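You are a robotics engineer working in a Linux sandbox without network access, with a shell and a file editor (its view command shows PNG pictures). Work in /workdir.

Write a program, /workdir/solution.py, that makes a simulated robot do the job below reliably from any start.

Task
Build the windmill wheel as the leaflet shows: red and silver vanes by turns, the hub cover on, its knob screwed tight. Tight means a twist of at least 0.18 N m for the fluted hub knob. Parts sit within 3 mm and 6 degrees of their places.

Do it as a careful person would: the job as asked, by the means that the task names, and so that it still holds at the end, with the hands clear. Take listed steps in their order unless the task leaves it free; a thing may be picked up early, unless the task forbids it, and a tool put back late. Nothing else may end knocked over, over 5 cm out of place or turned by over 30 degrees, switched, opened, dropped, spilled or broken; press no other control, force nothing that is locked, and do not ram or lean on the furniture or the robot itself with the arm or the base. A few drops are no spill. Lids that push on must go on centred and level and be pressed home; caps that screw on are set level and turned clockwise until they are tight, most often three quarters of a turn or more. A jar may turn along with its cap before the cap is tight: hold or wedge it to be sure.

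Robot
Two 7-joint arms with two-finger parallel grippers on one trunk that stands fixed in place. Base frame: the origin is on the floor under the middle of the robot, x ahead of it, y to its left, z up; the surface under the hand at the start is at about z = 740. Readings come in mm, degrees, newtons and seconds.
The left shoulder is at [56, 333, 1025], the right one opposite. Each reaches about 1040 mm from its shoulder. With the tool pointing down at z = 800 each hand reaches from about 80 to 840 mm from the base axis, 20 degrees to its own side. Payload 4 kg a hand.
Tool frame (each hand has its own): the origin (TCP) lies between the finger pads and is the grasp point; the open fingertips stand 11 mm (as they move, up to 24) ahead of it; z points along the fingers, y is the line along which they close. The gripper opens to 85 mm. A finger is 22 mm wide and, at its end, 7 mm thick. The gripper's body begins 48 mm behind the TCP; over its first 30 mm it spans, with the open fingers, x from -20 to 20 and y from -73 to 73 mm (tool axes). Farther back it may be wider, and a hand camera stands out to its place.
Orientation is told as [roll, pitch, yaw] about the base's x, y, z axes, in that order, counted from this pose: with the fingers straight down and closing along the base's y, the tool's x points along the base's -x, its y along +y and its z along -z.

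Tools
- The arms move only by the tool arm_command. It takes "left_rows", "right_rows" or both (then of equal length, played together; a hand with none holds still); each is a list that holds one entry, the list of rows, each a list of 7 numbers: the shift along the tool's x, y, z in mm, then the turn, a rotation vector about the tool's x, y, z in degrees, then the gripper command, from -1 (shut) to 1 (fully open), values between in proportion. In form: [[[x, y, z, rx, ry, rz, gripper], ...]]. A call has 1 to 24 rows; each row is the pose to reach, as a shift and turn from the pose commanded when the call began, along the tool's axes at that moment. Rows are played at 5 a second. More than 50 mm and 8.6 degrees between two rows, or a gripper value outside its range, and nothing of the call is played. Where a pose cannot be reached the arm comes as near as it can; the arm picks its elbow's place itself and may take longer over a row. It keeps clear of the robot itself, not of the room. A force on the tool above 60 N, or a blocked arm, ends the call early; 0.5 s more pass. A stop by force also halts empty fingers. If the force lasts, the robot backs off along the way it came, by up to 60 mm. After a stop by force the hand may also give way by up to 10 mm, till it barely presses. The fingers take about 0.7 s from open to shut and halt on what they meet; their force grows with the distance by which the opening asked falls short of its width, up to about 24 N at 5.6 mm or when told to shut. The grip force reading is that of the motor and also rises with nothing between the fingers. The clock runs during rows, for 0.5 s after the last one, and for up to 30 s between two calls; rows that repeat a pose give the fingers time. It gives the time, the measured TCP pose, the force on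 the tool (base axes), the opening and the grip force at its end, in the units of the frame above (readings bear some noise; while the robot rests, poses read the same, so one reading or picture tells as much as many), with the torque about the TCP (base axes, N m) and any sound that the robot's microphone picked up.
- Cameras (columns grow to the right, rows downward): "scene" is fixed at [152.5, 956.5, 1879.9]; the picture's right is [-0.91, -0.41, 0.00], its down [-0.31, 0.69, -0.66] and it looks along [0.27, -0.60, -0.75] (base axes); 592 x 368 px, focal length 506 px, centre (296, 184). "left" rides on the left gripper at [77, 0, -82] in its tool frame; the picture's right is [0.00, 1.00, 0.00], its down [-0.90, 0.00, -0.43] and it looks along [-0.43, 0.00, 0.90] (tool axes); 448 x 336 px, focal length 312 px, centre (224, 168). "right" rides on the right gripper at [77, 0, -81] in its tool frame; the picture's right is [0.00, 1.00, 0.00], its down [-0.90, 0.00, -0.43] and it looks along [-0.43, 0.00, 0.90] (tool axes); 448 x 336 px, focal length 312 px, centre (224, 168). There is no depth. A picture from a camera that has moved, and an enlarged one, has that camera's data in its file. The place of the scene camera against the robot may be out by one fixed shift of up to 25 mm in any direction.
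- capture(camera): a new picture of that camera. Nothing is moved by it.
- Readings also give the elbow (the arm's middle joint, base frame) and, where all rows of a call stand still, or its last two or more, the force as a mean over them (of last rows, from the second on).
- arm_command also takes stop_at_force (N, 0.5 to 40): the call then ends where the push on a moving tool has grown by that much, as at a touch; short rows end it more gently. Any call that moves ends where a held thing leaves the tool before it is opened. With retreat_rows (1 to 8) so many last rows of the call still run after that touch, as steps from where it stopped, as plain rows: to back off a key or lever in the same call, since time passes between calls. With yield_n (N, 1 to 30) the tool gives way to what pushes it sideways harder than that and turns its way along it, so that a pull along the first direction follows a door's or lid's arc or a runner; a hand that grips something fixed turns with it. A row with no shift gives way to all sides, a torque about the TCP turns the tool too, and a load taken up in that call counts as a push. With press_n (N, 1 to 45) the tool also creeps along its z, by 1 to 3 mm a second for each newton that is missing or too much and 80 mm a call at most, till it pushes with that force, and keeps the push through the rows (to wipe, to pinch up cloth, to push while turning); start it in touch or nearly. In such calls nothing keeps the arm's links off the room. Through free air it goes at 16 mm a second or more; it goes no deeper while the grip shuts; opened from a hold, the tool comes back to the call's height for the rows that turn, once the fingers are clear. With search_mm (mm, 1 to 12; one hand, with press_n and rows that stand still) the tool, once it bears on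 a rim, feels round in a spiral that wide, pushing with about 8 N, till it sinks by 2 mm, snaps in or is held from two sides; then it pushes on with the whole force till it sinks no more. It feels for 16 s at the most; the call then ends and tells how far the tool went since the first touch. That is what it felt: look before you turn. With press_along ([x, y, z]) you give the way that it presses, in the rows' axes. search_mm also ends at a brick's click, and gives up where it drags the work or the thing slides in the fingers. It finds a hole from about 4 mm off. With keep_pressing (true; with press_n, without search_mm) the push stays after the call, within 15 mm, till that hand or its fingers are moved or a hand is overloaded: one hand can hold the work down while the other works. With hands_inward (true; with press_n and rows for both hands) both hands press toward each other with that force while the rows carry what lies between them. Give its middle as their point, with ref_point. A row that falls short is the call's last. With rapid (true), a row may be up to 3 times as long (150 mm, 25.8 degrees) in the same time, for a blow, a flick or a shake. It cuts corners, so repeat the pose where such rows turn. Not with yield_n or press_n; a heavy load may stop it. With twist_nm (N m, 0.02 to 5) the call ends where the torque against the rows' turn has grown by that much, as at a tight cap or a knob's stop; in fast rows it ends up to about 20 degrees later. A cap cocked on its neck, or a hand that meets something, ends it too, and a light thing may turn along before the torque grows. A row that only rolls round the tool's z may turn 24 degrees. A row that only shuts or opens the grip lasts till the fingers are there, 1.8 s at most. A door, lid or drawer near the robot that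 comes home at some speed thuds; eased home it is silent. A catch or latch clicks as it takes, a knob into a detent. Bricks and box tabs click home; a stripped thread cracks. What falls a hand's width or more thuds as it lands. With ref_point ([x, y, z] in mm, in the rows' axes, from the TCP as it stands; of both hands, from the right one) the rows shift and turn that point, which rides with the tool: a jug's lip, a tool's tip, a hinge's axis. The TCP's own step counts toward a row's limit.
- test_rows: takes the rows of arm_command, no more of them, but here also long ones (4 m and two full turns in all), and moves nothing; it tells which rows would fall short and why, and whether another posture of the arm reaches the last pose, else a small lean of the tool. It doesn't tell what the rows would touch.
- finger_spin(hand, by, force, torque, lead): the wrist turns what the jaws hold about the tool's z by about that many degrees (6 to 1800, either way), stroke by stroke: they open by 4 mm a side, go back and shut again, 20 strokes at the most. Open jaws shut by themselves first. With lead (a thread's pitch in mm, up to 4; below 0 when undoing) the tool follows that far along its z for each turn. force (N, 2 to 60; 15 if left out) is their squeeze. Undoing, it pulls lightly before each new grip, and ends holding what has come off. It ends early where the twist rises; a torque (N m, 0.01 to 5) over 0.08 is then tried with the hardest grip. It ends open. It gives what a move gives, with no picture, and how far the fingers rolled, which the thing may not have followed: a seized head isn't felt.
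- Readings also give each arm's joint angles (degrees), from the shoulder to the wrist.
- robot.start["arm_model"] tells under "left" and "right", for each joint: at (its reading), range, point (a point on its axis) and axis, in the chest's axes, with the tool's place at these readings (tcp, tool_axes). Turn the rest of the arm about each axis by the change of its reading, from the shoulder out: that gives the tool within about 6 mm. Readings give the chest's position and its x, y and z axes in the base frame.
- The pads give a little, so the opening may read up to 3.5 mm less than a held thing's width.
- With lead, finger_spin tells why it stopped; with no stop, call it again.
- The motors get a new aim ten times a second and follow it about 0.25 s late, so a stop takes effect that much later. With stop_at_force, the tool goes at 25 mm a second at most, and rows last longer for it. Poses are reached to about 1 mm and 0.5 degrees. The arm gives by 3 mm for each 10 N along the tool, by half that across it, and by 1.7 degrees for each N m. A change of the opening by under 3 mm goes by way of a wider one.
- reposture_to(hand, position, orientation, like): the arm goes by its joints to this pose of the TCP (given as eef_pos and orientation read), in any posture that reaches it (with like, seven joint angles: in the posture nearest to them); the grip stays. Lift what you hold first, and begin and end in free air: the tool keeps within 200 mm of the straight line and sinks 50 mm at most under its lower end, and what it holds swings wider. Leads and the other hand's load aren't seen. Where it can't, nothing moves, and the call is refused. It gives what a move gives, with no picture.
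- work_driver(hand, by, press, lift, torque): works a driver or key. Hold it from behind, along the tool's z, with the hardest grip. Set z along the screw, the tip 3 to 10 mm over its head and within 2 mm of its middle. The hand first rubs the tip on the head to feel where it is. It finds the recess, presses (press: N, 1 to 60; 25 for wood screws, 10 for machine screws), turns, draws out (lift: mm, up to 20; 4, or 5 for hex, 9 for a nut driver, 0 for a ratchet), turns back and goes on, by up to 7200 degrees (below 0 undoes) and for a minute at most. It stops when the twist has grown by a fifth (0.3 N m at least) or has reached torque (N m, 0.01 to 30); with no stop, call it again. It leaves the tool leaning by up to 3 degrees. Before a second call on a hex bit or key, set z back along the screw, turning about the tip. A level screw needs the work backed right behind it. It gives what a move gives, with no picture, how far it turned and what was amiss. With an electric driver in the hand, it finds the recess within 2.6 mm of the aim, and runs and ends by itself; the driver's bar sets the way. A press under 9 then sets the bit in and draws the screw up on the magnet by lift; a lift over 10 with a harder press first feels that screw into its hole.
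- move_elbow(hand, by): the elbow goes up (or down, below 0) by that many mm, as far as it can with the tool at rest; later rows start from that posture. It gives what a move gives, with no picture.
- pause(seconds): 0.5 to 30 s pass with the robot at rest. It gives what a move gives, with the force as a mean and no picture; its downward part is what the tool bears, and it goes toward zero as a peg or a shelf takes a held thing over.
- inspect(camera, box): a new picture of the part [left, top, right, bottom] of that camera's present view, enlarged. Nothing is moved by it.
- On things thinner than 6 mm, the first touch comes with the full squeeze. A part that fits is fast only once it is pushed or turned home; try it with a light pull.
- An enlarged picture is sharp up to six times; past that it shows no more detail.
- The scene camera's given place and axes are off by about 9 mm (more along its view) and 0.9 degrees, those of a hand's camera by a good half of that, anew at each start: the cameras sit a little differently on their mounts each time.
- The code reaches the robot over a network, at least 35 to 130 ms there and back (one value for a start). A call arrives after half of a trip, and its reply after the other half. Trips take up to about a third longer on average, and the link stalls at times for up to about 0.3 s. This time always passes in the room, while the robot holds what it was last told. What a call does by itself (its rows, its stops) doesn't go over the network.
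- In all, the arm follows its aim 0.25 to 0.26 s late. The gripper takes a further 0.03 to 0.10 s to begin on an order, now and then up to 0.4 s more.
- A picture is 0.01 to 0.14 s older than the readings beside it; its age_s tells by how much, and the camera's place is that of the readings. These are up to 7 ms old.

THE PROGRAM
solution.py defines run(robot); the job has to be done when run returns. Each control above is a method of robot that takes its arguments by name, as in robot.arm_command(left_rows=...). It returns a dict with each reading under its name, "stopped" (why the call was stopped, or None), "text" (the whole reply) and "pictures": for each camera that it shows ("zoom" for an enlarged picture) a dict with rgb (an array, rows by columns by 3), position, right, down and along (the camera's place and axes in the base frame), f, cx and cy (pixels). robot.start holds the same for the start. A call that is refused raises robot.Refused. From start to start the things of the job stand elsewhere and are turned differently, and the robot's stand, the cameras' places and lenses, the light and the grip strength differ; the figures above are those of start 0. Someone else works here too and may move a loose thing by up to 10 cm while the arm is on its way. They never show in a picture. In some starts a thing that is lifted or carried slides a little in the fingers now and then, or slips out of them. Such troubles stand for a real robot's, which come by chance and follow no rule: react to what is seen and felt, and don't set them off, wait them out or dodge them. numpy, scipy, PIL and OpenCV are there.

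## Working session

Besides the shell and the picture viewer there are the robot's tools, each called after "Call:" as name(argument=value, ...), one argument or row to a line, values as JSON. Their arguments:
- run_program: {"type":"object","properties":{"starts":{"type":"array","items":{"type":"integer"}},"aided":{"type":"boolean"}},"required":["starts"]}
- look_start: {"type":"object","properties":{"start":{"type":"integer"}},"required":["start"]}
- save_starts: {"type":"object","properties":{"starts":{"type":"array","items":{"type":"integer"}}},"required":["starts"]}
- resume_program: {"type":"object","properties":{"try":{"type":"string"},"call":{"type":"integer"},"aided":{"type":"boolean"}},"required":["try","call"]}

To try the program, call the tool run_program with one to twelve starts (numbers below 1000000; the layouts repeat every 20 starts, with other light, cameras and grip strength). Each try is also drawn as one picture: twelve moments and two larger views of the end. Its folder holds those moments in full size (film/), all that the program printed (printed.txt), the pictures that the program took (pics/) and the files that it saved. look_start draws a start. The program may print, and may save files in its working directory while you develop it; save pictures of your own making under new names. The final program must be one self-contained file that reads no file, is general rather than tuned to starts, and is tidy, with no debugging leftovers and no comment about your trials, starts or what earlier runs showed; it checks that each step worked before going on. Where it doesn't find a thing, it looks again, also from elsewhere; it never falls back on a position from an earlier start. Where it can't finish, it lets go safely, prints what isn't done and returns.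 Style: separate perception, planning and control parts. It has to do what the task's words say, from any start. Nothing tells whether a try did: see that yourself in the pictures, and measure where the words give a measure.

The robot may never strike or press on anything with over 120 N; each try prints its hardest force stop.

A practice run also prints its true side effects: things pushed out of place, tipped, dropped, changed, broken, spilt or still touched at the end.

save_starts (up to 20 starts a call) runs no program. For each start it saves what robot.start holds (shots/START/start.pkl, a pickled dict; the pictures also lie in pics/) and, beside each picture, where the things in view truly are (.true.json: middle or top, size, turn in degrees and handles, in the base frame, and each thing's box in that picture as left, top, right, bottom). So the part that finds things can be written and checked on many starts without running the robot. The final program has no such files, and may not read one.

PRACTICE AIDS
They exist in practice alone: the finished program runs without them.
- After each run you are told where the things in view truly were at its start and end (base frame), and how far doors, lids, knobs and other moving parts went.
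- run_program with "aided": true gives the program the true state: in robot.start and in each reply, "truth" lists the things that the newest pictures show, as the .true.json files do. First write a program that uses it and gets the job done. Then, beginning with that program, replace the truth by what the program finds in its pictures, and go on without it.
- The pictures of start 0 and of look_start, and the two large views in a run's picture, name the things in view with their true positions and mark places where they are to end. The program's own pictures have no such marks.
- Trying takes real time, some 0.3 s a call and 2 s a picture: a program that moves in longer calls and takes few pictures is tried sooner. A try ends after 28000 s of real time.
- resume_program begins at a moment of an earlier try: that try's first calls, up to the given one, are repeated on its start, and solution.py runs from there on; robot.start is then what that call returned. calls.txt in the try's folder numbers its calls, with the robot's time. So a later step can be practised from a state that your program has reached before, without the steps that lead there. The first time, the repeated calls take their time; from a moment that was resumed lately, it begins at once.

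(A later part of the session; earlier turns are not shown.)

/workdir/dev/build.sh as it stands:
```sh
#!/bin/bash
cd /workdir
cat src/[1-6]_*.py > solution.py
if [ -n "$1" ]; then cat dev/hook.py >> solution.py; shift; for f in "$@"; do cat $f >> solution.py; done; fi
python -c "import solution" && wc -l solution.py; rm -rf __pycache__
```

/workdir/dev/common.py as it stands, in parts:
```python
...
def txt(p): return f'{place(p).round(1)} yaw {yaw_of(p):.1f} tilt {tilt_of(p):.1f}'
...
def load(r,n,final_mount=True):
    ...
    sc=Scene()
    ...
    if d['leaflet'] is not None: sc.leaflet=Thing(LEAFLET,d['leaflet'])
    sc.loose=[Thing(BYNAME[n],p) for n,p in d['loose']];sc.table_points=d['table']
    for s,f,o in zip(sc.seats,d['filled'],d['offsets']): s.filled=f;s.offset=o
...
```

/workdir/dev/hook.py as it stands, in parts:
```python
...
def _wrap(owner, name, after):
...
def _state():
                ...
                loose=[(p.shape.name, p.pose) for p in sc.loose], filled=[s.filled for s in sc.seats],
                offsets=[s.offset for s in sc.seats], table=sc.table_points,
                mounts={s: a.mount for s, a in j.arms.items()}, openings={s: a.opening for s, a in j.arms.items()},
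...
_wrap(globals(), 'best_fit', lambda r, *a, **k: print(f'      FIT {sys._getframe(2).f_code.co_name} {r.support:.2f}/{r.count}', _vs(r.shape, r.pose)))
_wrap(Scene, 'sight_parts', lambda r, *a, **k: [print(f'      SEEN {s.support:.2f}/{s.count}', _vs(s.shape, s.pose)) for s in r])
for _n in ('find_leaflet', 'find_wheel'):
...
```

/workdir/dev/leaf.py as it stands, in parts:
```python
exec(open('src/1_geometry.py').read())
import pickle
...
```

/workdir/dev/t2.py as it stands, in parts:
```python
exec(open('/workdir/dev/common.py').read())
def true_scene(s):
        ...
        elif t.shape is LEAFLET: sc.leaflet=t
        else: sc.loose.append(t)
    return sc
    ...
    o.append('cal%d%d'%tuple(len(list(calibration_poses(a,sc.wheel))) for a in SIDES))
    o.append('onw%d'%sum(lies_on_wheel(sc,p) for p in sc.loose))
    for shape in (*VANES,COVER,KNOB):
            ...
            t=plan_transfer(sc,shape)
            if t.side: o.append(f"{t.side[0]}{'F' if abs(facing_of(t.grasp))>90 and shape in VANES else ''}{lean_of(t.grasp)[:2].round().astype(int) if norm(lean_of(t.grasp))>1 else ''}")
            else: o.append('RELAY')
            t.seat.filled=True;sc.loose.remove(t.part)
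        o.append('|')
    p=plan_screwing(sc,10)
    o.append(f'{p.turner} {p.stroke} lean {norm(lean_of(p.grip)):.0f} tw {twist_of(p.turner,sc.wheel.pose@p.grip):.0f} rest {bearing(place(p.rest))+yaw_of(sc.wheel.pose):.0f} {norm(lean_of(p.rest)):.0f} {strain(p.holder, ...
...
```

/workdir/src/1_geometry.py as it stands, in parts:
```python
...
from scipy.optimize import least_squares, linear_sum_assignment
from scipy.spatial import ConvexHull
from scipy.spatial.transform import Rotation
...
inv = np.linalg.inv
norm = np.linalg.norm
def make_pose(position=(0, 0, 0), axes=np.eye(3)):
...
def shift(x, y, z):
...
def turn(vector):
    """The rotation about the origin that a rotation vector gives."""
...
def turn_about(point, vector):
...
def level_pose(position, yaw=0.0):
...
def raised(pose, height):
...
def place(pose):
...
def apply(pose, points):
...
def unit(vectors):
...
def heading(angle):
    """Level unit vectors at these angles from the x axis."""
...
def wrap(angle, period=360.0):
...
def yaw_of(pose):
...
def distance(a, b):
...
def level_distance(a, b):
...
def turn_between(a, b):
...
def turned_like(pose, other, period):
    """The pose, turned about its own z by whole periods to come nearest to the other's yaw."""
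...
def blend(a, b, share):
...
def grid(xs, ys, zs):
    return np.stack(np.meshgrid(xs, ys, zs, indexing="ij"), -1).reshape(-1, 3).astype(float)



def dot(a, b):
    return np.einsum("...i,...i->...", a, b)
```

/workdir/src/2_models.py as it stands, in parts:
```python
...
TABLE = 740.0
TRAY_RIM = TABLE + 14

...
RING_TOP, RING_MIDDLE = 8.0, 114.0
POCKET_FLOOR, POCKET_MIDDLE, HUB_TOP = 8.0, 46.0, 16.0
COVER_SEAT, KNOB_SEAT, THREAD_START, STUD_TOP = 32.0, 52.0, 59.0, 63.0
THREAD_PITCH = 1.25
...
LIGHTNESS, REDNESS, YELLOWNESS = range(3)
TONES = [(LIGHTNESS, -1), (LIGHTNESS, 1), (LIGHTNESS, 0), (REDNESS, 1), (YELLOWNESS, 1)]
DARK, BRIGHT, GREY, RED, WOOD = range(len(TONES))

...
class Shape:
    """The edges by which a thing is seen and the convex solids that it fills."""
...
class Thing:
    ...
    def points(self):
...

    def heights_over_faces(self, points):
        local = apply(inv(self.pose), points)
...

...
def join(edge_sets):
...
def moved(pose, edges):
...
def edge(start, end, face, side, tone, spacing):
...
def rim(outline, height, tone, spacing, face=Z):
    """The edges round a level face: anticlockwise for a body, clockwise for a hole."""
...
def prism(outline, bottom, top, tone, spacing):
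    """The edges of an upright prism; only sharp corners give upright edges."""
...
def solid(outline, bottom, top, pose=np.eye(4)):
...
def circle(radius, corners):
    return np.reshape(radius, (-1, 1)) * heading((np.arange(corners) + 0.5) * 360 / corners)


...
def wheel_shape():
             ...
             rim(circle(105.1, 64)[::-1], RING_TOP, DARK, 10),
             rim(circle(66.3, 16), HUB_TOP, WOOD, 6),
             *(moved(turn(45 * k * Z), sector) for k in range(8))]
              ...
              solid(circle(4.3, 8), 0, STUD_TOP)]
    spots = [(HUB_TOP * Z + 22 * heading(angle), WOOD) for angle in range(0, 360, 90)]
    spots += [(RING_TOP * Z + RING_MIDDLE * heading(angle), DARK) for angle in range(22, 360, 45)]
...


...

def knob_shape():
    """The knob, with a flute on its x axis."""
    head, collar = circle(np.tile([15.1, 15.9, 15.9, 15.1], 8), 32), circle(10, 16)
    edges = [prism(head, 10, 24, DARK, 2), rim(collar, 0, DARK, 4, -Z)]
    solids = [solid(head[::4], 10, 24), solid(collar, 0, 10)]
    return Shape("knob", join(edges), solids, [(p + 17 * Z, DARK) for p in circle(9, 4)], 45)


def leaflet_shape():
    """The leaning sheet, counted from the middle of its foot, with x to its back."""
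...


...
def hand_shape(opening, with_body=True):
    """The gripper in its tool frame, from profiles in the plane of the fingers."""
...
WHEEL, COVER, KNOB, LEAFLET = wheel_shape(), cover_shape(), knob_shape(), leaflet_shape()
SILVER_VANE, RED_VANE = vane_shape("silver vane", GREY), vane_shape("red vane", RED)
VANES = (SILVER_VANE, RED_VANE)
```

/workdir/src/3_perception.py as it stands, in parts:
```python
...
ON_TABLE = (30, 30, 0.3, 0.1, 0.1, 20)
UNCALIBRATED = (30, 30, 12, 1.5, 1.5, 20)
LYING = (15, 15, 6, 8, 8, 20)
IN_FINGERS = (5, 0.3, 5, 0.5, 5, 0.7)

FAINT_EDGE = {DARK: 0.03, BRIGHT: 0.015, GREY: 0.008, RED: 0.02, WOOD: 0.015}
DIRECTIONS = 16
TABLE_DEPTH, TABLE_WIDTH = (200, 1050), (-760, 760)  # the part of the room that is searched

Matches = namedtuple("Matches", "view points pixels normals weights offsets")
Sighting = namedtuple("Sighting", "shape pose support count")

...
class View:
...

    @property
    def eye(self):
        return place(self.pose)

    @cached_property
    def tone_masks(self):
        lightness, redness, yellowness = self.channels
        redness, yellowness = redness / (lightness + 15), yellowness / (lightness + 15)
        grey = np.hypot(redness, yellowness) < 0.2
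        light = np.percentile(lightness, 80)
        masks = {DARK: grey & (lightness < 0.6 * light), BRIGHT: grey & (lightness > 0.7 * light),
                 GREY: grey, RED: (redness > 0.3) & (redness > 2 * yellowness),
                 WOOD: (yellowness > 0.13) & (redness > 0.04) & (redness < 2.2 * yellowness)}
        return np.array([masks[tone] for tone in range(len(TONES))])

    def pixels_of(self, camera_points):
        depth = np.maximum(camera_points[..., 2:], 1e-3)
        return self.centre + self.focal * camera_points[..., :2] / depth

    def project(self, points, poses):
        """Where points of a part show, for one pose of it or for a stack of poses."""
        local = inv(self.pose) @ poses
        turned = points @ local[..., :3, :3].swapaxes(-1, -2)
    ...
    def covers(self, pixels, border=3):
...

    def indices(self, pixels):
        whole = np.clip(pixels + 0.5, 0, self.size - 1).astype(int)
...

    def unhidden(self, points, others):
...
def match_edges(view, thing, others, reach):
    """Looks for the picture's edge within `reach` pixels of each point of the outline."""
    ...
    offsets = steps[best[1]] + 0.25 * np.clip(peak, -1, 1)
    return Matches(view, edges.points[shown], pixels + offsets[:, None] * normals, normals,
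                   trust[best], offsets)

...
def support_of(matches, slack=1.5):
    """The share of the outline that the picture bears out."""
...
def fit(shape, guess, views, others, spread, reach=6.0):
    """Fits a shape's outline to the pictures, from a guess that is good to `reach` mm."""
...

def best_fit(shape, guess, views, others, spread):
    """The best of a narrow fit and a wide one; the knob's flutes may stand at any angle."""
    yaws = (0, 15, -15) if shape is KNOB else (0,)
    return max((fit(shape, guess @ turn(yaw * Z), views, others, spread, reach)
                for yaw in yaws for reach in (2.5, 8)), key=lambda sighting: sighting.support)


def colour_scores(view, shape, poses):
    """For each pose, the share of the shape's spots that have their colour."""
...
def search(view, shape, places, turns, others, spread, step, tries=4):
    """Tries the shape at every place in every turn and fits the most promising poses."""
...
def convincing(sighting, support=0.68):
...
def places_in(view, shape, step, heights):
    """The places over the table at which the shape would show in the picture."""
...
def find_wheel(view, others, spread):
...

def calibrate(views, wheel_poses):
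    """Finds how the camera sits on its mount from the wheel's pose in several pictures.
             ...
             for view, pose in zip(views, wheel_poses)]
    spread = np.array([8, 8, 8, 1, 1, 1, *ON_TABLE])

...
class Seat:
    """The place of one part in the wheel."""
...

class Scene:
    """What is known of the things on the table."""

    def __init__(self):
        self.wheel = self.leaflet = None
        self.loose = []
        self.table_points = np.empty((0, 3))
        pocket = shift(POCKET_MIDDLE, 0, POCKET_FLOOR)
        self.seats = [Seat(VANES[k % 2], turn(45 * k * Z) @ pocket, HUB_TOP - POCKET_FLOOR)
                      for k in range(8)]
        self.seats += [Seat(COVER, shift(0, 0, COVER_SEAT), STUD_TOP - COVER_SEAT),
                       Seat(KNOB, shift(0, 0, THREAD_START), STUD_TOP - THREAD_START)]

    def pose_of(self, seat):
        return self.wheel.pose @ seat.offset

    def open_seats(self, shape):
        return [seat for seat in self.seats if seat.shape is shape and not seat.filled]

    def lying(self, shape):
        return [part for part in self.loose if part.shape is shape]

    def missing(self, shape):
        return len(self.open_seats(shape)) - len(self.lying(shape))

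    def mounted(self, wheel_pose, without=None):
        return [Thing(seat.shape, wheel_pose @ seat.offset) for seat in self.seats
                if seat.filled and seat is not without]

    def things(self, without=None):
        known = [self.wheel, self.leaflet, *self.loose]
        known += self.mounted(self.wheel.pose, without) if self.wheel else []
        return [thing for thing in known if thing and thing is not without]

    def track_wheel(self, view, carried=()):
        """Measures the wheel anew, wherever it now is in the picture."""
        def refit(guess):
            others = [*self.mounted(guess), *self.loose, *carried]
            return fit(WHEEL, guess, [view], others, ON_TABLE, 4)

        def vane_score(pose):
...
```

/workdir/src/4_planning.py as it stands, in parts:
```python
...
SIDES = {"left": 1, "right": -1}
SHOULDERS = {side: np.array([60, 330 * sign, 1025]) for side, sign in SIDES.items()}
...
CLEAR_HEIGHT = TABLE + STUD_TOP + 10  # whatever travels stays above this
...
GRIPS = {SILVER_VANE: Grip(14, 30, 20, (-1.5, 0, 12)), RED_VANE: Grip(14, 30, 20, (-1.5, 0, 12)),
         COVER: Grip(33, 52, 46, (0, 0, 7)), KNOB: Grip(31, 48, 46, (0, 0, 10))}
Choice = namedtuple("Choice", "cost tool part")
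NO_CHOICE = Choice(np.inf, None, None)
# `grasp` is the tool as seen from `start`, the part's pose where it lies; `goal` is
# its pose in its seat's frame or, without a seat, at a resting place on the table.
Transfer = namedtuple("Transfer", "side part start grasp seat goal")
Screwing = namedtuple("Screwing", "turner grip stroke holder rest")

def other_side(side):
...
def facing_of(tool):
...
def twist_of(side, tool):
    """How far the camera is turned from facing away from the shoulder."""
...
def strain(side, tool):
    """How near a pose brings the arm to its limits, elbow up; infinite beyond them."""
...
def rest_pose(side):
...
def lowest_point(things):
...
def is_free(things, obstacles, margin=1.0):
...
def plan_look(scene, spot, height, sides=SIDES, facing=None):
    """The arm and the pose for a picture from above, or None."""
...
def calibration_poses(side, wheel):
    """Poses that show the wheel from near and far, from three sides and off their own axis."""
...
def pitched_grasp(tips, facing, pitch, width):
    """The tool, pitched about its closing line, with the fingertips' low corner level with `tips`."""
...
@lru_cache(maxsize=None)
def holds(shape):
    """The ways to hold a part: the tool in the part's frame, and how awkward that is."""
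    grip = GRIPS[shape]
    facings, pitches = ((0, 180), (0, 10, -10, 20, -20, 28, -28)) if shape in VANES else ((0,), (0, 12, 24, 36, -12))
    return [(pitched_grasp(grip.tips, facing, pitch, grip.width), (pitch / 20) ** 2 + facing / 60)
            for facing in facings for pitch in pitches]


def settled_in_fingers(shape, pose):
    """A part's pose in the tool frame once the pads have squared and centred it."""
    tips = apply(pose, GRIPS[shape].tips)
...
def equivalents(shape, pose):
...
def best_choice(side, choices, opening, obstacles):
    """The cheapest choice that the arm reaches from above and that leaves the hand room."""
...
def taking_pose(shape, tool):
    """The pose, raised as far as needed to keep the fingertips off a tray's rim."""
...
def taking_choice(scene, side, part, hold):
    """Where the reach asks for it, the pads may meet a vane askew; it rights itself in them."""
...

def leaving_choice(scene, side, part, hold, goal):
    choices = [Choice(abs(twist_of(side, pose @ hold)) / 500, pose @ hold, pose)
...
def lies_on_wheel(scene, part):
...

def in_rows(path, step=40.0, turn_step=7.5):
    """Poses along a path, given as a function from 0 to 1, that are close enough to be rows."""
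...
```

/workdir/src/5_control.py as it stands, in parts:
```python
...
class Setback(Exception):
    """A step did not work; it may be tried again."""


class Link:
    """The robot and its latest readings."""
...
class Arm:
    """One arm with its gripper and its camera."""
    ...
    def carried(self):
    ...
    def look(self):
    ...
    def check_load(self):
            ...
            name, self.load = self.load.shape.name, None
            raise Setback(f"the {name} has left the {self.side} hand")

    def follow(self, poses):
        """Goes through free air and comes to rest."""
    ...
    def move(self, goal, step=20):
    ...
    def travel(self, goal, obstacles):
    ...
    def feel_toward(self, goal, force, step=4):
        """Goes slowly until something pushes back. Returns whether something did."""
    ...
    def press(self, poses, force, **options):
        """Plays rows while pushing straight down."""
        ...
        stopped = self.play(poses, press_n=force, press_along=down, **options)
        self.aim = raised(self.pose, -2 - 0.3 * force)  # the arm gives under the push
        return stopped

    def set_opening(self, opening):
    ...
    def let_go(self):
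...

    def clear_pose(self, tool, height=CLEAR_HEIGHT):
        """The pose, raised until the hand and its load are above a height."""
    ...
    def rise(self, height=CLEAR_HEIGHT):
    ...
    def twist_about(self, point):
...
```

```bash
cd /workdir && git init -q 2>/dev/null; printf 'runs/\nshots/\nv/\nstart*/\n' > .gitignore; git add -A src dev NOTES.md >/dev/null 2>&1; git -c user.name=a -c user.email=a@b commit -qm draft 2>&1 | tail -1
cat > /tmp/p.py <<'EOF'
import re
def sub(f,a,b,n=1):
    s=open(f).read()
    assert s.count(a)>=1,(f,a)
    assert n==0 or s.count(a)==n,(f,a,s.count(a))
    open(f,'w').write(s.replace(a,b))
def between(f,a,b,new):
    s=open(f).read();i=s.index(a);j=s.index(b,i) if b else len(s)
    open(f,'w').write(s[:i]+new+s[j:])
G,M,P,L,C,J=[f'/workdir/src/{n}.py' for n in ('1_geometry','2_models','3_perception','4_planning','5_control','6_job')]
EOF
cp /tmp/p.py dev/patch.py
cat > /tmp/e.py <<'EOF'
exec(open('/workdir/dev/patch.py').read())
sub(G,"astype(float)\n\n\n\ndef dot","astype(float)\n\n\ndef dot")
sub(M,'''TONES = [(LIGHTNESS, -1), (LIGHTNESS, 1), (LIGHTNESS, 0), (REDNESS, 1), (YELLOWNESS, 1)]
DARK, BRIGHT, GREY, RED, WOOD = range(len(TONES))''','''TONES = [(LIGHTNESS, -1), (LIGHTNESS, 1), (LIGHTNESS, 0), (REDNESS, 1), (YELLOWNESS, 1),
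         (YELLOWNESS, 1)]
DARK, BRIGHT, GREY, RED, WOOD, BROWN = range(len(TONES))''')
sub(M,"HUB_TOP, WOOD, 6)","HUB_TOP, BROWN, 6)")
sub(M,"22 * heading(angle), WOOD)","22 * heading(angle), BROWN)")
between(M,"def knob_shape","def leaflet_shape",'''def knob_shape():
    head, collar = circle(15.5, 32), circle(10, 16)
    edges = [prism(head, 10, 24, DARK, 2), rim(collar, 0, DARK, 4, -Z)]
    solids = [solid(head[::2], 10, 24), solid(collar, 0, 10)]
    return Shape("knob", join(edges), solids, [(p + 17 * Z, DARK) for p in circle(9, 4)], 0)


''')
sub(M,"return np.reshape(radius, (-1, 1)) * heading","return radius * heading")

sub(P,"GREY: 0.008, RED: 0.02, WOOD: 0.015}","GREY: 0.003, RED: 0.02, WOOD: 0.015, BROWN: 0.015}")
sub(P,'''        masks = {DARK: grey & (lightness < 0.6 * light), BRIGHT: grey & (lightness > 0.7 * light),
                 GREY: grey, RED: (redness > 0.3) & (redness > 2 * yellowness),
                 WOOD: (yellowness > 0.13) & (redness > 0.04) & (redness < 2.2 * yellowness)}
        return np.array([masks[tone] for tone in range(len(TONES))])
''','''        masks = {DARK: grey & (lightness < 0.6 * light), BRIGHT: grey & (lightness > 0.7 * light),
                 GREY: grey, RED: (redness > 0.3) & (redness > 2 * yellowness),
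                 WOOD: (yellowness > 0.13) & (redness > 0.04) & (redness < 1.08 * yellowness),
                 BROWN: (yellowness > 0.1) & (redness > yellowness) & (redness < 2.5 * yellowness)}
        return np.array([masks[tone] for tone in range(len(TONES))])

    @cached_property
    def plain(self):
        """Where the picture is grey and has no edge."""
        slope = np.hypot(*self.gradients[LIGHTNESS])
        return self.tone_masks[GREY] & (slope < 0.025 * self.level + 2 * self.grain[LIGHTNESS])
''')
sub(P,'''    def indices(self, pixels):''','''    def shows(self, points):
        return self.covers(self.project(points, np.eye(4))) & self.unhidden(points, [])

    def indices(self, pixels):''')
sub(P,'"view points pixels normals weights offsets"','"view points tones pixels normals weights offsets"')
sub(P,'''    return Matches(view, edges.points[shown], pixels + offsets[:, None] * normals, normals,
                   trust[best], offsets)''','''    return Matches(view, edges.points[shown], edges.tone[shown],
                   pixels + offsets[:, None] * normals, normals, trust[best], offsets)''')
between(P,"def best_fit","def colour_scores",'''def best_fit(shape, guess, views, others, spread):
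    """The better of a narrow fit and a wide one."""
    return max((fit(shape, guess, views, others, spread, reach) for reach in (2.5, 8)),
               key=lambda sighting: sighting.support)


''')
sub(P,"spread = np.array([8, 8, 8, 1, 1, 1, *ON_TABLE])","spread = np.array([8, 8, 12, 1, 1, 1, *ON_TABLE])")
sub(P,"LYING = (15, 15, 6, 8, 8, 20)","LYING = (15, 15, 4, 8, 8, 20)")
sub(P,"IN_FINGERS = (5, 0.3, 5, 0.5, 5, 0.7)","IN_FINGERS = (0.7, 0.3, 1, 0.5, 5, 0.7)")
between(P,"class Scene:",None,'''class Scene:
    """What is known of the things on the table."""

    def __init__(self):
        self.wheel = self.leaflet = None
        self.loose = []
        self.landmarks = np.empty((0, 3))  # where things have lain, so that there is table
        self.bare = np.zeros(len(TABLE_CELLS.data), bool)
        pocket = shift(POCKET_MIDDLE, 0, POCKET_FLOOR)
        self.seats = [Seat(VANES[k % 2], turn(45 * k * Z) @ pocket, HUB_TOP - POCKET_FLOOR)
                      for k in range(8)]
        self.seats += [Seat(COVER, shift(0, 0, COVER_SEAT), STUD_TOP - COVER_SEAT),
                       Seat(KNOB, shift(0, 0, THREAD_START), STUD_TOP - THREAD_START)]

    def pose_of(self, seat):
        return self.wheel.pose @ seat.offset

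    def open_seats(self, shape):
        return [seat for seat in self.seats if seat.shape is shape and not seat.filled]

    def filled_seats(self):
        return [seat for seat in self.seats if seat.filled]

    def lying(self, shape):
        return [part for part in self.loose if part.shape is shape]

    def is_missing(self, shape):
        return len(self.open_seats(shape)) > len(self.lying(shape))

    def mounted(self, wheel_pose, without=None):
        return [Thing(seat.shape, wheel_pose @ seat.offset) for seat in self.filled_seats()
                if seat is not without]

    def things(self, without=None):
        known = [self.wheel, self.leaflet, *self.loose]
        known += self.mounted(self.wheel.pose, without) if self.wheel else []
        return [thing for thing in known if thing and thing is not without]

    def is_bare(self, points):
        return self.bare[TABLE_CELLS.query(points * (1, 1, 0) + TABLE * Z)[1]].all()

    def forget_near(self, point):
        self.loose = [part for part in self.loose if norm(place(part.pose)[:2] - point[:2]) > 110]

    def take_in(self, view):
        """Learns what a picture from high above shows."""
        if view.shows(self.wheel.points).mean() > 0.6:
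            self.track_wheel(view)
        for shape in reversed(PARTS):
            self.add_parts(view, shape)
        cells = TABLE_CELLS.data
        shown = view.shows(cells)
        self.bare[shown] = view.plain[view.indices(view.project(cells[shown], np.eye(4)))]

    def track_wheel(self, view, carried=()):
        """Measures the wheel anew, wherever it now is in the picture."""
        def refit(guess):
            others = [*self.mounted(guess), *self.loose, *carried]
            return fit(WHEEL, guess, [view], others, ON_TABLE, 4)

        def vane_score(pose):
            return sum(colour_scores(view, part.shape, part.pose[None])[0]
                       * support_of(match_edges(view, part, carried, 4), 4)
                       for part in self.mounted(pose) if part.shape in VANES)

        sighting = refit(self.wheel.pose)
        if not convincing(sighting, 0.55):
            sighting = find_wheel(view, carried, ON_TABLE)
            if not sighting:
                return False
            nearest = turned_like(sighting.pose, self.wheel.pose, WHEEL.period)
            sighting = refit(max((nearest @ turn(45 * k * Z) for k in range(8)), key=vane_score))
        if convincing(sighting, 0.55):
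            self.wheel.pose = level_pose((*sighting.pose[:2, 3], TABLE), yaw_of(sighting.pose))
        return convincing(sighting, 0.55)

    def add_parts(self, view, shape):
        for sighting in find_parts(view, shape, self.things()) if self.is_missing(shape) else ():
            known = any(distance(sighting.pose, thing.pose) < 12 for thing in self.things(self.wheel))
            if self.is_missing(shape) and not known:
                self.loose.append(Thing(shape, sighting.pose))
                self.landmarks = np.vstack([self.landmarks, self.loose[-1].points])

    def track_part(self, view, part):
        """Measures a loose part anew; forgets it if it is no longer there."""
        sighting = best_fit(part.shape, part.pose, [view], self.things(part), LYING)
        if convincing(sighting, 0.6):
            part.pose = sighting.pose
        else:
            self.loose.remove(part)
            self.add_parts(view, part.shape)
        return part in self.loose

    def check_seat(self, view, seat, allowance=2.5):
        """Measures a mounted part; one that is not in its seat counts as loose again."""
        shape, target = seat.shape, self.pose_of(seat)
        sighting = best_fit(shape, target, [view], self.things(seat), LYING)
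        off = norm(apply(sighting.pose, shape.middle) - apply(target, shape.middle))
        turned = turn_between(turned_like(sighting.pose, target, shape.period), target)
        seat.filled = convincing(sighting, 0.5) and off < allowance and turned < 2 * allowance
        if not seat.filled and convincing(sighting):
            self.loose.append(Thing(shape, sighting.pose))
        return seat.filled


def measure_load(view, tool, load):
    """Where a held part sits in the tool frame, or None if the picture does not tell."""
    best = best_fit(load.shape, tool @ load.pose, [view], [], IN_FINGERS)
    return inv(tool) @ best.pose if best.support > 0.45 and best.count > 10 else None
''')
sub(P,'''def calibrate(''','''def find_parts(view, shape, others):
    """All the loose parts of this shape that the picture shows, the clearest first."""
    step = {COVER: 6, KNOB: 3}.get(shape, 4)
    places = places_in(view, shape, step, [TRAY_FLOOR])
    places = places[view.unhidden(places + 20 * Z, others)]
    turns = [turn(yaw * Z) for yaw in (range(0, 360, 5) if shape in VANES else [0])]
    sightings = search(view, shape, places, turns, others, LYING, step, 6 if shape in VANES else 3)
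    return [sighting for sighting in sightings if convincing(sighting)]


def calibrate(''')
sub(P,'''
Matches = namedtuple''','''TABLE_CELLS = KDTree(grid(np.arange(*TABLE_DEPTH, 4), np.arange(*TABLE_WIDTH, 4), [TABLE]))

Matches = namedtuple''')
sub(G,"import ConvexHull","import ConvexHull, Delaunay, KDTree")
sub(M,"TRAY_RIM = TABLE + 14","TRAY_FLOOR, TRAY_RIM = TABLE + 4, TABLE + 14")
sub(M,"VANES = (SILVER_VANE, RED_VANE)\n","VANES = (SILVER_VANE, RED_VANE)\nPARTS = (*VANES, COVER, KNOB)  # in the leaflet's order\n")
sub(M,'''    @cached_property
    def sparse_edges''','''    @cached_property
    def middle(self):
        return (self.edges.points.min(0) + self.edges.points.max(0)) / 2

    @cached_property
    def sparse_edges''')
sub(M,'''    def heights_over_faces''','''    @property
    def middle(self):
        return apply(self.pose, self.shape.middle)

    def heights_over_faces''')

# ---- planning
between(L,"# `grasp` is the tool as seen","Screwing = ",'''# `grasp` is the tool as seen from `start`, the part's pose where it lies. Without
# a seat, the part is only to be laid down at a better place.
Transfer = namedtuple("Transfer", "side part start grasp seat")
''')
between(L,"def leaving_choice","def in_rows",'''def leaving_choice(side, shape, hold, goal, obstacles):
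    choices = [Choice(abs(twist_of(side, pose @ hold)) / 500, pose @ hold, pose)
               for pose in equivalents(shape, goal)]
    return best_choice(side, choices, GRIPS[shape].leaving, obstacles)


def leaving_costs(scene, seat):
    """For each way to hold the seat's part, how awkward it is to bring it home so."""
    obstacles = [thing for thing in scene.things() if thing not in scene.loose]
    return np.array([cost + leaving_choice(side, seat.shape, hold, scene.pose_of(seat), obstacles).cost
                     for side, hold, cost in holds(seat.shape)])


def in_the_way(scene, part):
    """Whether a loose part lies on the wheel or where a blade is to come."""
    blades = [Thing(seat.shape, scene.pose_of(seat)) for shape in VANES for seat in scene.open_seats(shape)]
    return (norm(part.points[:, :2] - scene.wheel.pose[:2, 3], axis=1).min() < RING_MIDDLE
            or not is_free([part], blades))


def plan_transfer(scene, shape):
    """Shares out the loose parts of one shape among their seats and picks the next to move."""
    parts, seats = scene.lying(shape), scene.open_seats(shape)
    blockers = [part for part in scene.loose if in_the_way(scene, part)]
    takes = {part: [taking_choice(scene, side, part, hold) for side, hold, _ in holds(part.shape)]
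             for part in parts + blockers}

    def transfer(part, seat, extra_costs):
        k = np.argmin([take.cost + extra for take, extra in zip(takes[part], extra_costs)])
        cost, tool, start = takes[part][k]
        if cost + extra_costs[k] < np.inf:
            return Transfer(holds(part.shape)[k][0], part, start, inv(start) @ tool, seat)
        return transfer(part, None, [cost for _, _, cost in holds(part.shape)]) if seat else None

    leaves = np.array([leaving_costs(scene, seat) for seat in seats])
    costs = np.array([[take.cost for take in takes[part]] for part in parts])[:, None] + leaves
    pairs = zip(*linear_sum_assignment(np.minimum(costs.min(2), 40)))
    options = [transfer(parts[i], seats[j], leaves[j]) for i, j in pairs]
    options += [transfer(part, None, [cost for _, _, cost in holds(part.shape)])
                for part in blockers if part not in parts]
    return max(filter(None, options), default=None,
               key=lambda option: (option.part in blockers, bool(option.seat), option.part.middle[2]))


def plan_resting(scene, side, part, hold):
    """The tool pose that leaves a held part on bare table, where it can be taken home from."""
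    shape, obstacles = part.shape, scene.things()
    costs = np.min([leaving_costs(scene, seat) for seat in scene.open_seats(shape)], axis=0)
    onward = [holds(shape)[k] for k in costs.argsort()[:3]]
    table = Delaunay(np.vstack([scene.landmarks, scene.wheel.points])[:, :2])
    spots = grid(np.arange(*TABLE_DEPTH, 20), np.arange(*TABLE_WIDTH, 20), [TABLE])
    spots = sorted(spots[table.find_simplex(spots[:, :2]) >= 0], key=lambda spot: norm(spot - part.middle))
    for spot, yaw in itertools.product(spots, range(0, 360, 30) if shape in VANES else [0]):
        laid = Thing(shape, level_pose(spot, yaw))
        if (scene.is_bare(laid.points) and (table.find_simplex(laid.points[:, :2]) >= 0).all()
                and is_free([laid], obstacles, 25)):
            choice = leaving_choice(side, shape, hold, laid.pose, obstacles)
            if choice.cost < 1 and any(taking_choice(scene, next_side, laid, next_hold).cost < 1
                                       for next_side, next_hold, _ in onward):
                return choice.tool
    return None


def viewing_pose(scene, side, tool, thing):
    """A pose like the tool's, above the clear height, that shows all of a thing from close by."""
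    hand = hand_shape(85)
    centred = make_pose(thing.middle, tool[:3, :3]) @ shift(-15, 0, -75)
    for share in (1, 0.6, 0.3, 0):
        pose = blend(raised(tool, 40), centred, share)
        pose = raised(pose, max(CLEAR_HEIGHT + 15 - lowest_point([Thing(hand, pose)]), 0))
        if strain(side, pose) < np.inf and is_free([Thing(hand, pose)], scene.things()):
            break
    return pose


def plan_screwing(scene):
    """One hand turns the knob while the other rests on the ring between two vanes."""
    wheel = scene.wheel.pose
    tips = place(wheel) + (KNOB_SEAT + 10) * Z
    leaflet = [scene.leaflet] if scene.leaflet else []
    rests = [wheel @ turn(gap * Z) @ pitched_grasp((RING_MIDDLE - 8, 0, RING_TOP), 180, lean, 0)
             for gap in np.arange(22.5, 360, 45) for lean in (48, 44)]
    plans = []
    for turner in SIDES:
        holder = other_side(turner)
        away = unit(SHOULDERS[holder] - SHOULDERS[turner])
        rest = best_choice(holder, [Choice(tool[:3, 2] @ away, tool, None) for tool in rests], 0,
                           scene.things(scene.wheel))
        if rest.cost == np.inf:
            continue
        for pitch, stroke, facing in itertools.product((0, 12, 24, 36), (135, 90, 45), range(0, 360, 15)):
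            grip = pitched_grasp(tips, facing, pitch, GRIPS[KNOB].width)
            sweep = [turn_about(tips, -angle * Z) @ grip for angle in np.arange(0, stroke + 1, 22.5)]
            cost = (rest.cost + pitch / 8 + 270 / stroke + abs(twist_of(turner, sweep[len(sweep) // 2])) / 90
                    + max(strain(turner, raised(tool, 50)) for tool in sweep))
            plans.append((cost, sweep, Screwing(turner, inv(wheel) @ grip, stroke, holder, inv(wheel) @ rest.tool)))
    for cost, sweep, plan in sorted(plans, key=lambda entry: entry[0]):
        hands = [Thing(hand_shape(GRIPS[KNOB].leaving), tool) for tool in sweep]
        if cost < np.inf and is_free(hands, [Thing(hand_shape(0), wheel @ plan.rest), *leaflet], 8):
            return plan
    return None


''')
between(L,"def holds(shape):","def settled_in_fingers",'''def holds(shape):
    """The ways to hold a part: the arm, the tool in the part's frame, and how awkward that is."""
    grip = GRIPS[shape]
    facings = (0, 180) if shape in VANES else (0,)
    pitches = (0, 10, -10, 20, -20, 28, -28) if shape in VANES else (0, 12, 24, 36, -12)
    return [(side, pitched_grasp(grip.tips, facing, pitch, grip.width), (pitch / 20) ** 2 + facing / 60)
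            for side, facing, pitch in itertools.product(SIDES, facings, pitches)]


''')

# ---- control
sub(C,'''    """A step did not work; it may be tried again."""
''','''    """A step did not work and may be tried again; things near `where` may have moved."""

    def __init__(self, message, where=None):
        super().__init__(message)
        self.where = where
''')
sub(C,'''has left the {self.side} hand")''','''has left the {self.side} hand", place(self.pose))''')
sub(C,'''        self.aim = raised(self.pose, -2 - 0.3 * force)  # the arm gives under the push
''','''        if not stopped:
            self.aim = raised(self.pose, -2 - 0.3 * force)  # the arm gives under the push
''')

between(J,"TRIES = ",None,'''TRIES = 10  # setbacks that one step may have
SURVEY_HEIGHT = 450
TIGHT = 0.3  # well over the 0.18 N m asked, as the torque readings are noisy


class Job:
    def __init__(self, robot):
        link = Link(robot)
        self.arms = {side: Arm(link, side) for side in SIDES}
        self.scene = Scene()
        self.hint = None  # where a part was last known before it went missing

    def steps(self):
        """The leaflet's steps in their order, between getting ready and the last check."""
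        parts = [f"{shape.name} {number}" for shape in VANES for number in (1, 2, 3, 4)]
        parts += ["the hub cover", "setting the knob on"]
        return [("finding the wheel frame", self.find_frame),
                *((f"setting up the {side} camera", partial(self.set_up_camera, side)) for side in SIDES),
                ("finding the parts", self.survey),
                *((name, partial(self.mount_parts, count)) for count, name in enumerate(parts, 1)),
                ("screwing the knob tight", self.screw_knob),
                ("the last check", self.check_wheel)]

    def attempt(self, step):
        for _ in range(TRIES):
            try:
                step()
                return True
            except Setback as setback:
                print("Setback:", setback)
                if setback.where is not None:
                    self.hint = setback.where
                    self.scene.forget_near(setback.where)
                self.free_hands()
        return False

    # ---- moving about

    def send(self, side, goal):
        """Sends one arm to a pose, with the other one out of its way."""
        self.park(other_side(side))
        arm = self.arms[side]
        arm.rise()
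        arm.travel(goal, self.scene.things())
        return arm

    def park(self, side):
        arm = self.arms[side]
        if distance(arm.pose, rest_pose(side)) > 10:
            arm.rise()
            arm.travel(rest_pose(side), self.scene.things())

    def free_hands(self):
        """Sets down what is still held and lifts both hands clear."""
        for arm in self.arms.values():
            with suppress(Setback):
                if arm.load:
                    self.lay_down(arm)
            with suppress(Setback):
                if arm.load:
                    arm.set_down()
                elif arm.opening < arm.width - 3:
                    arm.set_opening(arm.width + 8)
                arm.rise()

    def withdraw(self):
        for side in SIDES:
            with suppress(Setback):
                self.park(side)

    # ---- looking

    def view_from(self, side, pose):
        self.arms[side].rise()
        self.arms[side].opening = 85
        return self.send(side, pose).look()

    def close_view(self, side, tool, thing):
        return self.view_from(side, viewing_pose(self.scene, side, tool, thing))

    def overhead_views(self, spots, height=SURVEY_HEIGHT, **wishes):
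        for spot in spots:
            if plan := plan_look(self.scene, spot, height, **wishes):
                yield self.view_from(*plan)

    def around_wheel(self, xs, ys):
        return place(self.scene.wheel.pose) + grid(xs, ys, [0])

    def find_frame(self):
        spots = [(600, 0), (600, 200), (600, -200), (450, 0), (700, 0)]
        for view in self.overhead_views(spots):
            if sighting := find_wheel(view, [], UNCALIBRATED):
                yaw = wrap(yaw_of(sighting.pose), WHEEL.period)
                self.scene.wheel = Thing(WHEEL, level_pose((*sighting.pose[:2, 3], TABLE), yaw))
                behind = self.overhead_views(self.around_wheel([130], [0, 120, -120]))
                self.note_leaflet(itertools.chain([view], behind))
                return
        raise Setback("the wheel frame is not to be seen")

    def note_leaflet(self, views):
        if sighting := next(filter(None, map(find_leaflet, views)), None):
            self.scene.leaflet = Thing(LEAFLET, sighting.pose)

    def set_up_camera(self, side):
        wheel = self.scene.wheel
        views, poses, mount = [], [], np.eye(4)
        overhead = self.overhead_views(self.around_wheel([0], [0]), sides=[side])
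        near = (self.view_from(side, tool) for tool in calibration_poses(side, wheel))
        for view in itertools.chain(overhead, near):
            view.pose = view.reported @ mount
            if sighting := find_wheel(view, [], UNCALIBRATED):
                views.append(view)
                poses.append(turned_like(sighting.pose, wheel.pose, WHEEL.period))
                mount, wheel.pose, error = calibrate(views, poses)
        if len(views) < 3 or error > 0.5:
            raise Setback(f"the {side} camera's pictures of the wheel frame do not agree")
        self.arms[side].mount = mount
        views[0].pose = views[0].reported @ mount
        self.note_leaflet(views[:1])

    def survey(self):
        for view in self.overhead_views(self.around_wheel([0], [-330, 0, 260, 470])):
            self.scene.take_in(view)

    def look_for(self, shape):
        """Looks for a missing part: first where it was lost, then all over the table."""
        near, self.hint = [] if self.hint is None else [self.hint], None
        everywhere = self.around_wheel([-70, 110], [-400, -200, 0, 200, 400, 550])
        for view in itertools.chain(self.overhead_views(near, 380), self.overhead_views(near, 300, facing=0),
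                                    self.overhead_views(sorted(everywhere, key=lambda spot: spot[1]), 380, facing=0)):
            self.scene.take_in(view)
            if not self.scene.is_missing(shape):
                return
        if not self.scene.lying(shape):
            raise Setback(f"a {shape.name} is not to be found")

    def follow_wheel(self, arm, view):
        """Measures the wheel in a picture, or else in pictures from higher up."""
        if self.scene.track_wheel(view, arm.carried()):
            return
        side = other_side(arm.side) if arm.load else arm.side
        views = self.overhead_views(self.around_wheel([-20], [0, 120, -120]), sides=[side])
        if not any(map(self.scene.track_wheel, views)):
            raise Setback("the wheel frame is not to be seen")

    # ---- taking and placing

    def mount_parts(self, count):
        """Mounts parts in the leaflet's order until so many sit in the wheel."""
        while len(self.scene.filled_seats()) < count:
            transfer = self.approach(next(filter(self.scene.open_seats, PARTS)))
            arm = self.arms[transfer.side]
            self.take(arm, transfer.part, transfer.grasp)
            if not transfer.seat:
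                raise Setback(f"the {transfer.part.shape.name} first has to lie elsewhere")
            self.insert(arm, transfer.seat)
            self.check_seat(arm, transfer.seat)

    def approach(self, shape):
        """Plans a transfer and looks at its part from close by, until plan and picture agree."""
        for _ in range(4):
            if self.scene.is_missing(shape):
                self.look_for(shape)
            transfer = plan_transfer(self.scene, shape)
            if not transfer:
                raise Setback(f"no {shape.name} can be gripped", self.scene.lying(shape)[0].middle)
            part = transfer.part
            part.pose, self.hint = transfer.start, part.middle
            view = self.close_view(transfer.side, part.pose @ transfer.grasp, part)
            if (self.scene.track_part(view, part) and distance(part.pose, transfer.start) < 15
                    and turn_between(part.pose, transfer.start) < 12):
                return transfer
        raise Setback(f"the {shape.name} does not lie where it was seen")

    def take(self, arm, part, grasp):
        shape, grip = part.shape, GRIPS[part.shape]
        arm.opening = grip.taking
        tool = taking_pose(shape, part.pose @ grasp)
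        arm.move(raised(tool, 32))
        if arm.feel_toward(tool, 5) and distance(arm.pose, tool) > 3:
            raise Setback(f"the fingers met something above the {shape.name}", part.middle)
        arm.set_opening(0)
        if abs(arm.width - grip.width) > 3:
            raise Setback(f"the fingers shut to {arm.width:.0f} mm at the {shape.name}", part.middle)
        self.scene.loose.remove(part)
        arm.load = Thing(shape, settled_in_fingers(shape, inv(arm.pose) @ part.pose))
        arm.rise()

    def lay_down(self, arm):
        arm.rise()
        tool = plan_resting(self.scene, arm.side, *arm.carried(), inv(arm.load.pose))
        if tool is None:
            raise Setback(f"there is no bare place for the {arm.load.shape.name}")
        self.scene.loose.append(self.send(arm.side, arm.clear_pose(tool)).set_down())

    def line_up(self, arm, seat):
        """Holds the part over its seat and measures both. Returns the tool pose that seats it."""
        scene, load = self.scene, arm.load
        for _ in range(4):
            choice = leaving_choice(arm.side, seat.shape, inv(load.pose), scene.pose_of(seat), scene.things())
            if choice is NO_CHOICE:
                break
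            in_seat = inv(scene.pose_of(seat)) @ choice.part
            view = self.send(arm.side, arm.clear_pose(choice.tool)).look()
            measured = measure_load(view, arm.pose, load)
            if measured is None:
                raise Setback(f"the {seat.shape.name} cannot be made out in the fingers")
            load.pose = measured
            self.follow_wheel(arm, view)
            home = scene.pose_of(seat) @ in_seat @ inv(load.pose)
            if level_distance(arm.pose, home) < 15 and turn_between(arm.pose, home) < 8:
                return home
        raise Setback(f"the {seat.shape.name} cannot be brought over its seat")

    def insert(self, arm, seat):
        def way_left():
            return arm.pose[2, 3] - home[2, 3]

        play = min(seat.entry / 2, 4)
        for _ in range(3):
            home = self.line_up(arm, seat)
            arm.move(raised(home, max(way_left(), seat.entry + 6)))
            if not arm.feel_toward(raised(home, seat.entry + 5), 5, step=5):
                arm.feel_toward(raised(home, -4), 6)
            if play < way_left() < seat.entry + 4:
                arm.press([arm.aim] * 10, 10, search_mm=3)
            if way_left() < play:
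                arm.let_go()
                seat.filled = True
                arm.rise(CLEAR_HEIGHT + 15)
                return
        raise Setback(f"the {seat.shape.name} does not go home")

    def check_seat(self, arm, seat):
        view = self.close_view(arm.side, arm.pose, Thing(seat.shape, self.scene.pose_of(seat)))
        self.follow_wheel(arm, view)
        if not self.scene.check_seat(view, seat):
            self.hint = place(self.scene.pose_of(seat))
            raise Setback(f"the {seat.shape.name} does not sit right")

    # ---- the knob

    def screw_knob(self):
        scene = self.scene
        plan = plan_screwing(scene)
        if not plan:
            raise Setback("the hands cannot both reach the wheel")
        turner, holder = self.arms[plan.turner], self.arms[plan.holder]
        planned = scene.wheel.pose
        self.follow_wheel(turner, self.view_from(plan.turner, raised(planned @ plan.grip, 50)))
        wheel = scene.wheel.pose
        if distance(wheel @ plan.rest, planned @ plan.rest) > 10:
            raise Setback("the wheel frame has moved")
        try:
            self.hold_frame(holder, wheel @ plan.rest)
            self.tighten(turner, wheel @ plan.grip, place(wheel), plan.stroke)
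        finally:
            turner.set_opening(GRIPS[KNOB].leaving)
            turner.rise(CLEAR_HEIGHT + 30)
            holder.move(raised(holder.aim, 35), 8)
            holder.move(raised(holder.aim, 10) @ shift(0, 0, -70))
            self.park(plan.holder)
        scene.seats[-1].offset = shift(0, 0, KNOB_SEAT)

    def hold_frame(self, arm, rest):
        arm.opening = 0
        arm.travel(raised(rest, 40) @ shift(0, 0, -70), self.scene.things())
        arm.move(raised(rest, 30))
        arm.feel_toward(raised(rest, -5), 4)
        if abs(arm.pose[2, 3] - rest[2, 3]) > 4:
            raise Setback("the fingers did not come down on the ring")
        arm.press([arm.aim] * 5, 15, keep_pressing=True)

    def tighten(self, arm, grip, axis, stroke):
        """Turns the knob clockwise, stroke by stroke, until it resists with the twist asked."""
        def arc(start, end, step):
            angles = np.linspace(start, end, int(abs(end - start) / step) + 2)[1:]
            return [turn_about(axis, -angle * Z) @ grip for angle in angles]

        def angle_now():
            return wrap(facing_of(grip) - facing_of(arm.pose))

        arm.opening = GRIPS[KNOB].leaving
        arm.move(raised(grip, 35))
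        if arm.feel_toward(grip, 5) and distance(arm.pose, grip) > 3:
            raise Setback("the fingers met something above the knob")
        free_run = 360 * (THREAD_START - KNOB_SEAT) / THREAD_PITCH
        for turned in np.arange(0, 1.6 * free_run, stroke):
            arm.set_opening(0)
            if abs(arm.width - GRIPS[KNOB].width) > 3:
                raise Setback(f"the fingers shut to {arm.width:.0f} mm at the knob")
            step = 7.5 if turned < 0.8 * free_run else 4
            if arm.press(arc(0, stroke, step), 4, twist_nm=0.2):
                for pose in arc(angle_now(), stroke + 5, 4):
                    if arm.twist_about(axis) >= TIGHT:
                        return
                    arm.play([pose])
            arm.set_opening(GRIPS[KNOB].leaving)
            arm.follow(arc(angle_now(), 0, 7.5))
        raise Setback("the knob does not tighten")

    def check_wheel(self):
        for view in self.overhead_views(self.around_wheel([0], [0]), 330):
            self.scene.track_wheel(view)
            for seat in self.scene.seats:
                self.scene.check_seat(view, seat, 100)


def run(robot):
    job = Job(robot)
    steps = job.steps()
    while steps and job.attempt(steps[0][1]):
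        steps.pop(0)
    job.withdraw()
    if steps:
        print("Not done:", "; ".join(name for name, _ in steps))
    else:
        print("The windmill wheel is built and its knob is tight.")
''')
H='/workdir/dev/hook.py'
sub(H,"table=sc.table_points","table=sc.landmarks[::20], bare=np.packbits(sc.bare)")
sub(H,"_wrap(Scene, 'sight_parts',","_wrap(Arm, 'twist_about', lambda r, *a: print('      TWIST', round(r, 3)))\n_wrap(globals(), 'find_parts',")
sub('/workdir/dev/common.py',"sc.table_points=d['table']","sc.landmarks=d['table']\n    if 'bare' in d: sc.bare=np.unpackbits(d['bare'])[:len(sc.bare)]>0")
T='/workdir/dev/t2.py'
sub(T,"lies_on_wheel(sc,p)","in_the_way(sc,p)");sub(T,"if t.side:","if t.seat:");sub(T,"plan_screwing(sc,10)","plan_screwing(sc)")
sub(T,"else: o.append('RELAY')","""else:
                sc.loose.remove(t.part);sc.bare[:]=True;tool=plan_resting(sc,t.side,t.part,t.grasp);t.part.pose=tool@inv(t.grasp);sc.loose.append(t.part);o.append('RELAY '+t.part.shape.name+txt(t.part.pose));continue""")
sub(T,"else: sc.loose.append(t)","else: sc.loose.append(t);sc.landmarks=np.vstack([sc.landmarks,t.points])")
EOF
python /tmp/e.py && dev/build.sh dev && timeout 550 python dev/t2.py
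```

```text
bash: line 60: git: command not found
1626 solution.py
0 cal33 onw0 l l[ 6 20] r l | r l l r | r | l | right 135 lean 0 tw -18 rest 73 48 0.0 2.4
1 cal33 onw0 l l[ 0 10] l r[-6  0] | l l r l | r | l | right 135 lean 12 tw 71 rest 69 48 0.0 2.4
2 cal33 onw0 l l l r | l r l r | r | l | right 135 lean 12 tw 77 rest 72 48 0.0 2.1
3 cal33 onw0 l[  0 -20] l[ 0 10] l[ 0 10] r | r[  0 -10] r l[  0 -20] r | r | l[  0 -12] | right 135 lean 0 tw -21 rest 73 44 0.6 1.7
4 cal33 onw0 l l l r | l r l r | r | l | right 135 lean 0 tw -7 rest 97 44 0.1 2.1
5 cal33 onw0 l l r l[  0 -10] | l r l r | r | l | left 135 lean 0 tw 138 rest -98 44 0.0 1.9
6 cal33 onw0 l l l r | l l[ 0 10] l r | r | l | right 135 lean 12 tw 79 rest 69 48 0.0 2.3
7 cal33 onw0 l l l r | l r l r | r | l[  0 -12] | left 135 lean 0 tw 74 rest 168 44 0.1 2.1
8 cal33 onw0 l l r[ 0 10] l | l r l r[ 0 10] | r | l | left 135 lean 12 tw 75 rest -67 48 0.0 2.4
9 cal33 onw0 l[  0 -10] l l[ 0 10] r | r[  0 -10] r l[ 0 10] r | r | l[  0 -12] | right 135 lean 0 tw 64 rest -160 44 0.0 1.9
10 cal33 onw0 l r l r | r l l r[ 0 10] | r | l | left 135 lean 12 tw 74 rest -69 48 0.0 2.4
11 cal33 onw0 l[ 0 20] r[  6 -20] r[-6 10] l[-6 10] | r[  0 -10] r l[  0 -20] r | r[  0 -12] | l[  0 -36] | right 135 lean 0 tw 69 rest -158 44 0.0 1.4
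12 cal33 onw0 r[ -6 -20] l[  0 -28] r[ 0 10] l[ 0 10] | r[  0 -10] l[  0 -20] r r[ 0 10] | r[  0 -12] | l[  0 -24] | right 135 lean 12 tw 75 rest 110 44 0.0 1.6
13 cal33 onw0 l[ 0 10] r l[ 0 10] l[ -6 -20] | l[ 0 10] r l r | r[  0 -12] | l[  0 -24] | right 135 lean 0 tw 69 rest -166 44 0.0 1.6
14 cal33 onw0 l[ 0 10] l l r | r r l r | r | l | left 135 lean 0 tw 139 rest -97 44 0.0 2.1
15 cal33 onw0 l l r l[ 0 10] | l l l r | r | l | right 135 lean 12 tw 71 rest 69 48 0.0 2.0
16 cal33 onw0 l l l r | l r l r | r | l[  0 -12] | right 135 lean 0 tw -21 rest 74 48 0.0 2.1
17 cal33 onw0 l l l r | r l r l | r | l | left 135 lean 12 tw 68 rest -68 48 0.0 2.0
18 cal33 onw0 l l l r | l l r l | r | l | left 135 lean 0 tw 144 rest -75 48 0.0 2.1
19 cal33 onw0 l l r l | l[ 0 10] r l l | r | l | left 135 lean 0 tw 160 rest -70 48 0.0 2.1
```

```bash
cd /workdir && rm -f .gitignore && cat > /tmp/e.py <<'EOF'
exec(open('/workdir/dev/patch.py').read())
sub(C,'''    def clear_pose(''','''    def set_down(self):
        """Lowers the load until it bears on something and lets go. Returns it as it then lies."""
        self.feel_toward(raised(self.aim, TABLE - 3 - lowest_point(self.carried())), 3, step=5)
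        part, = self.carried()
        self.let_go()
        return part

    def clear_pose(''')
EOF
python /tmp/e.py && dev/build.sh dev; mkdir -p bak; cp -r src bak/src_$(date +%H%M)
```

```text
1633 solution.py
```

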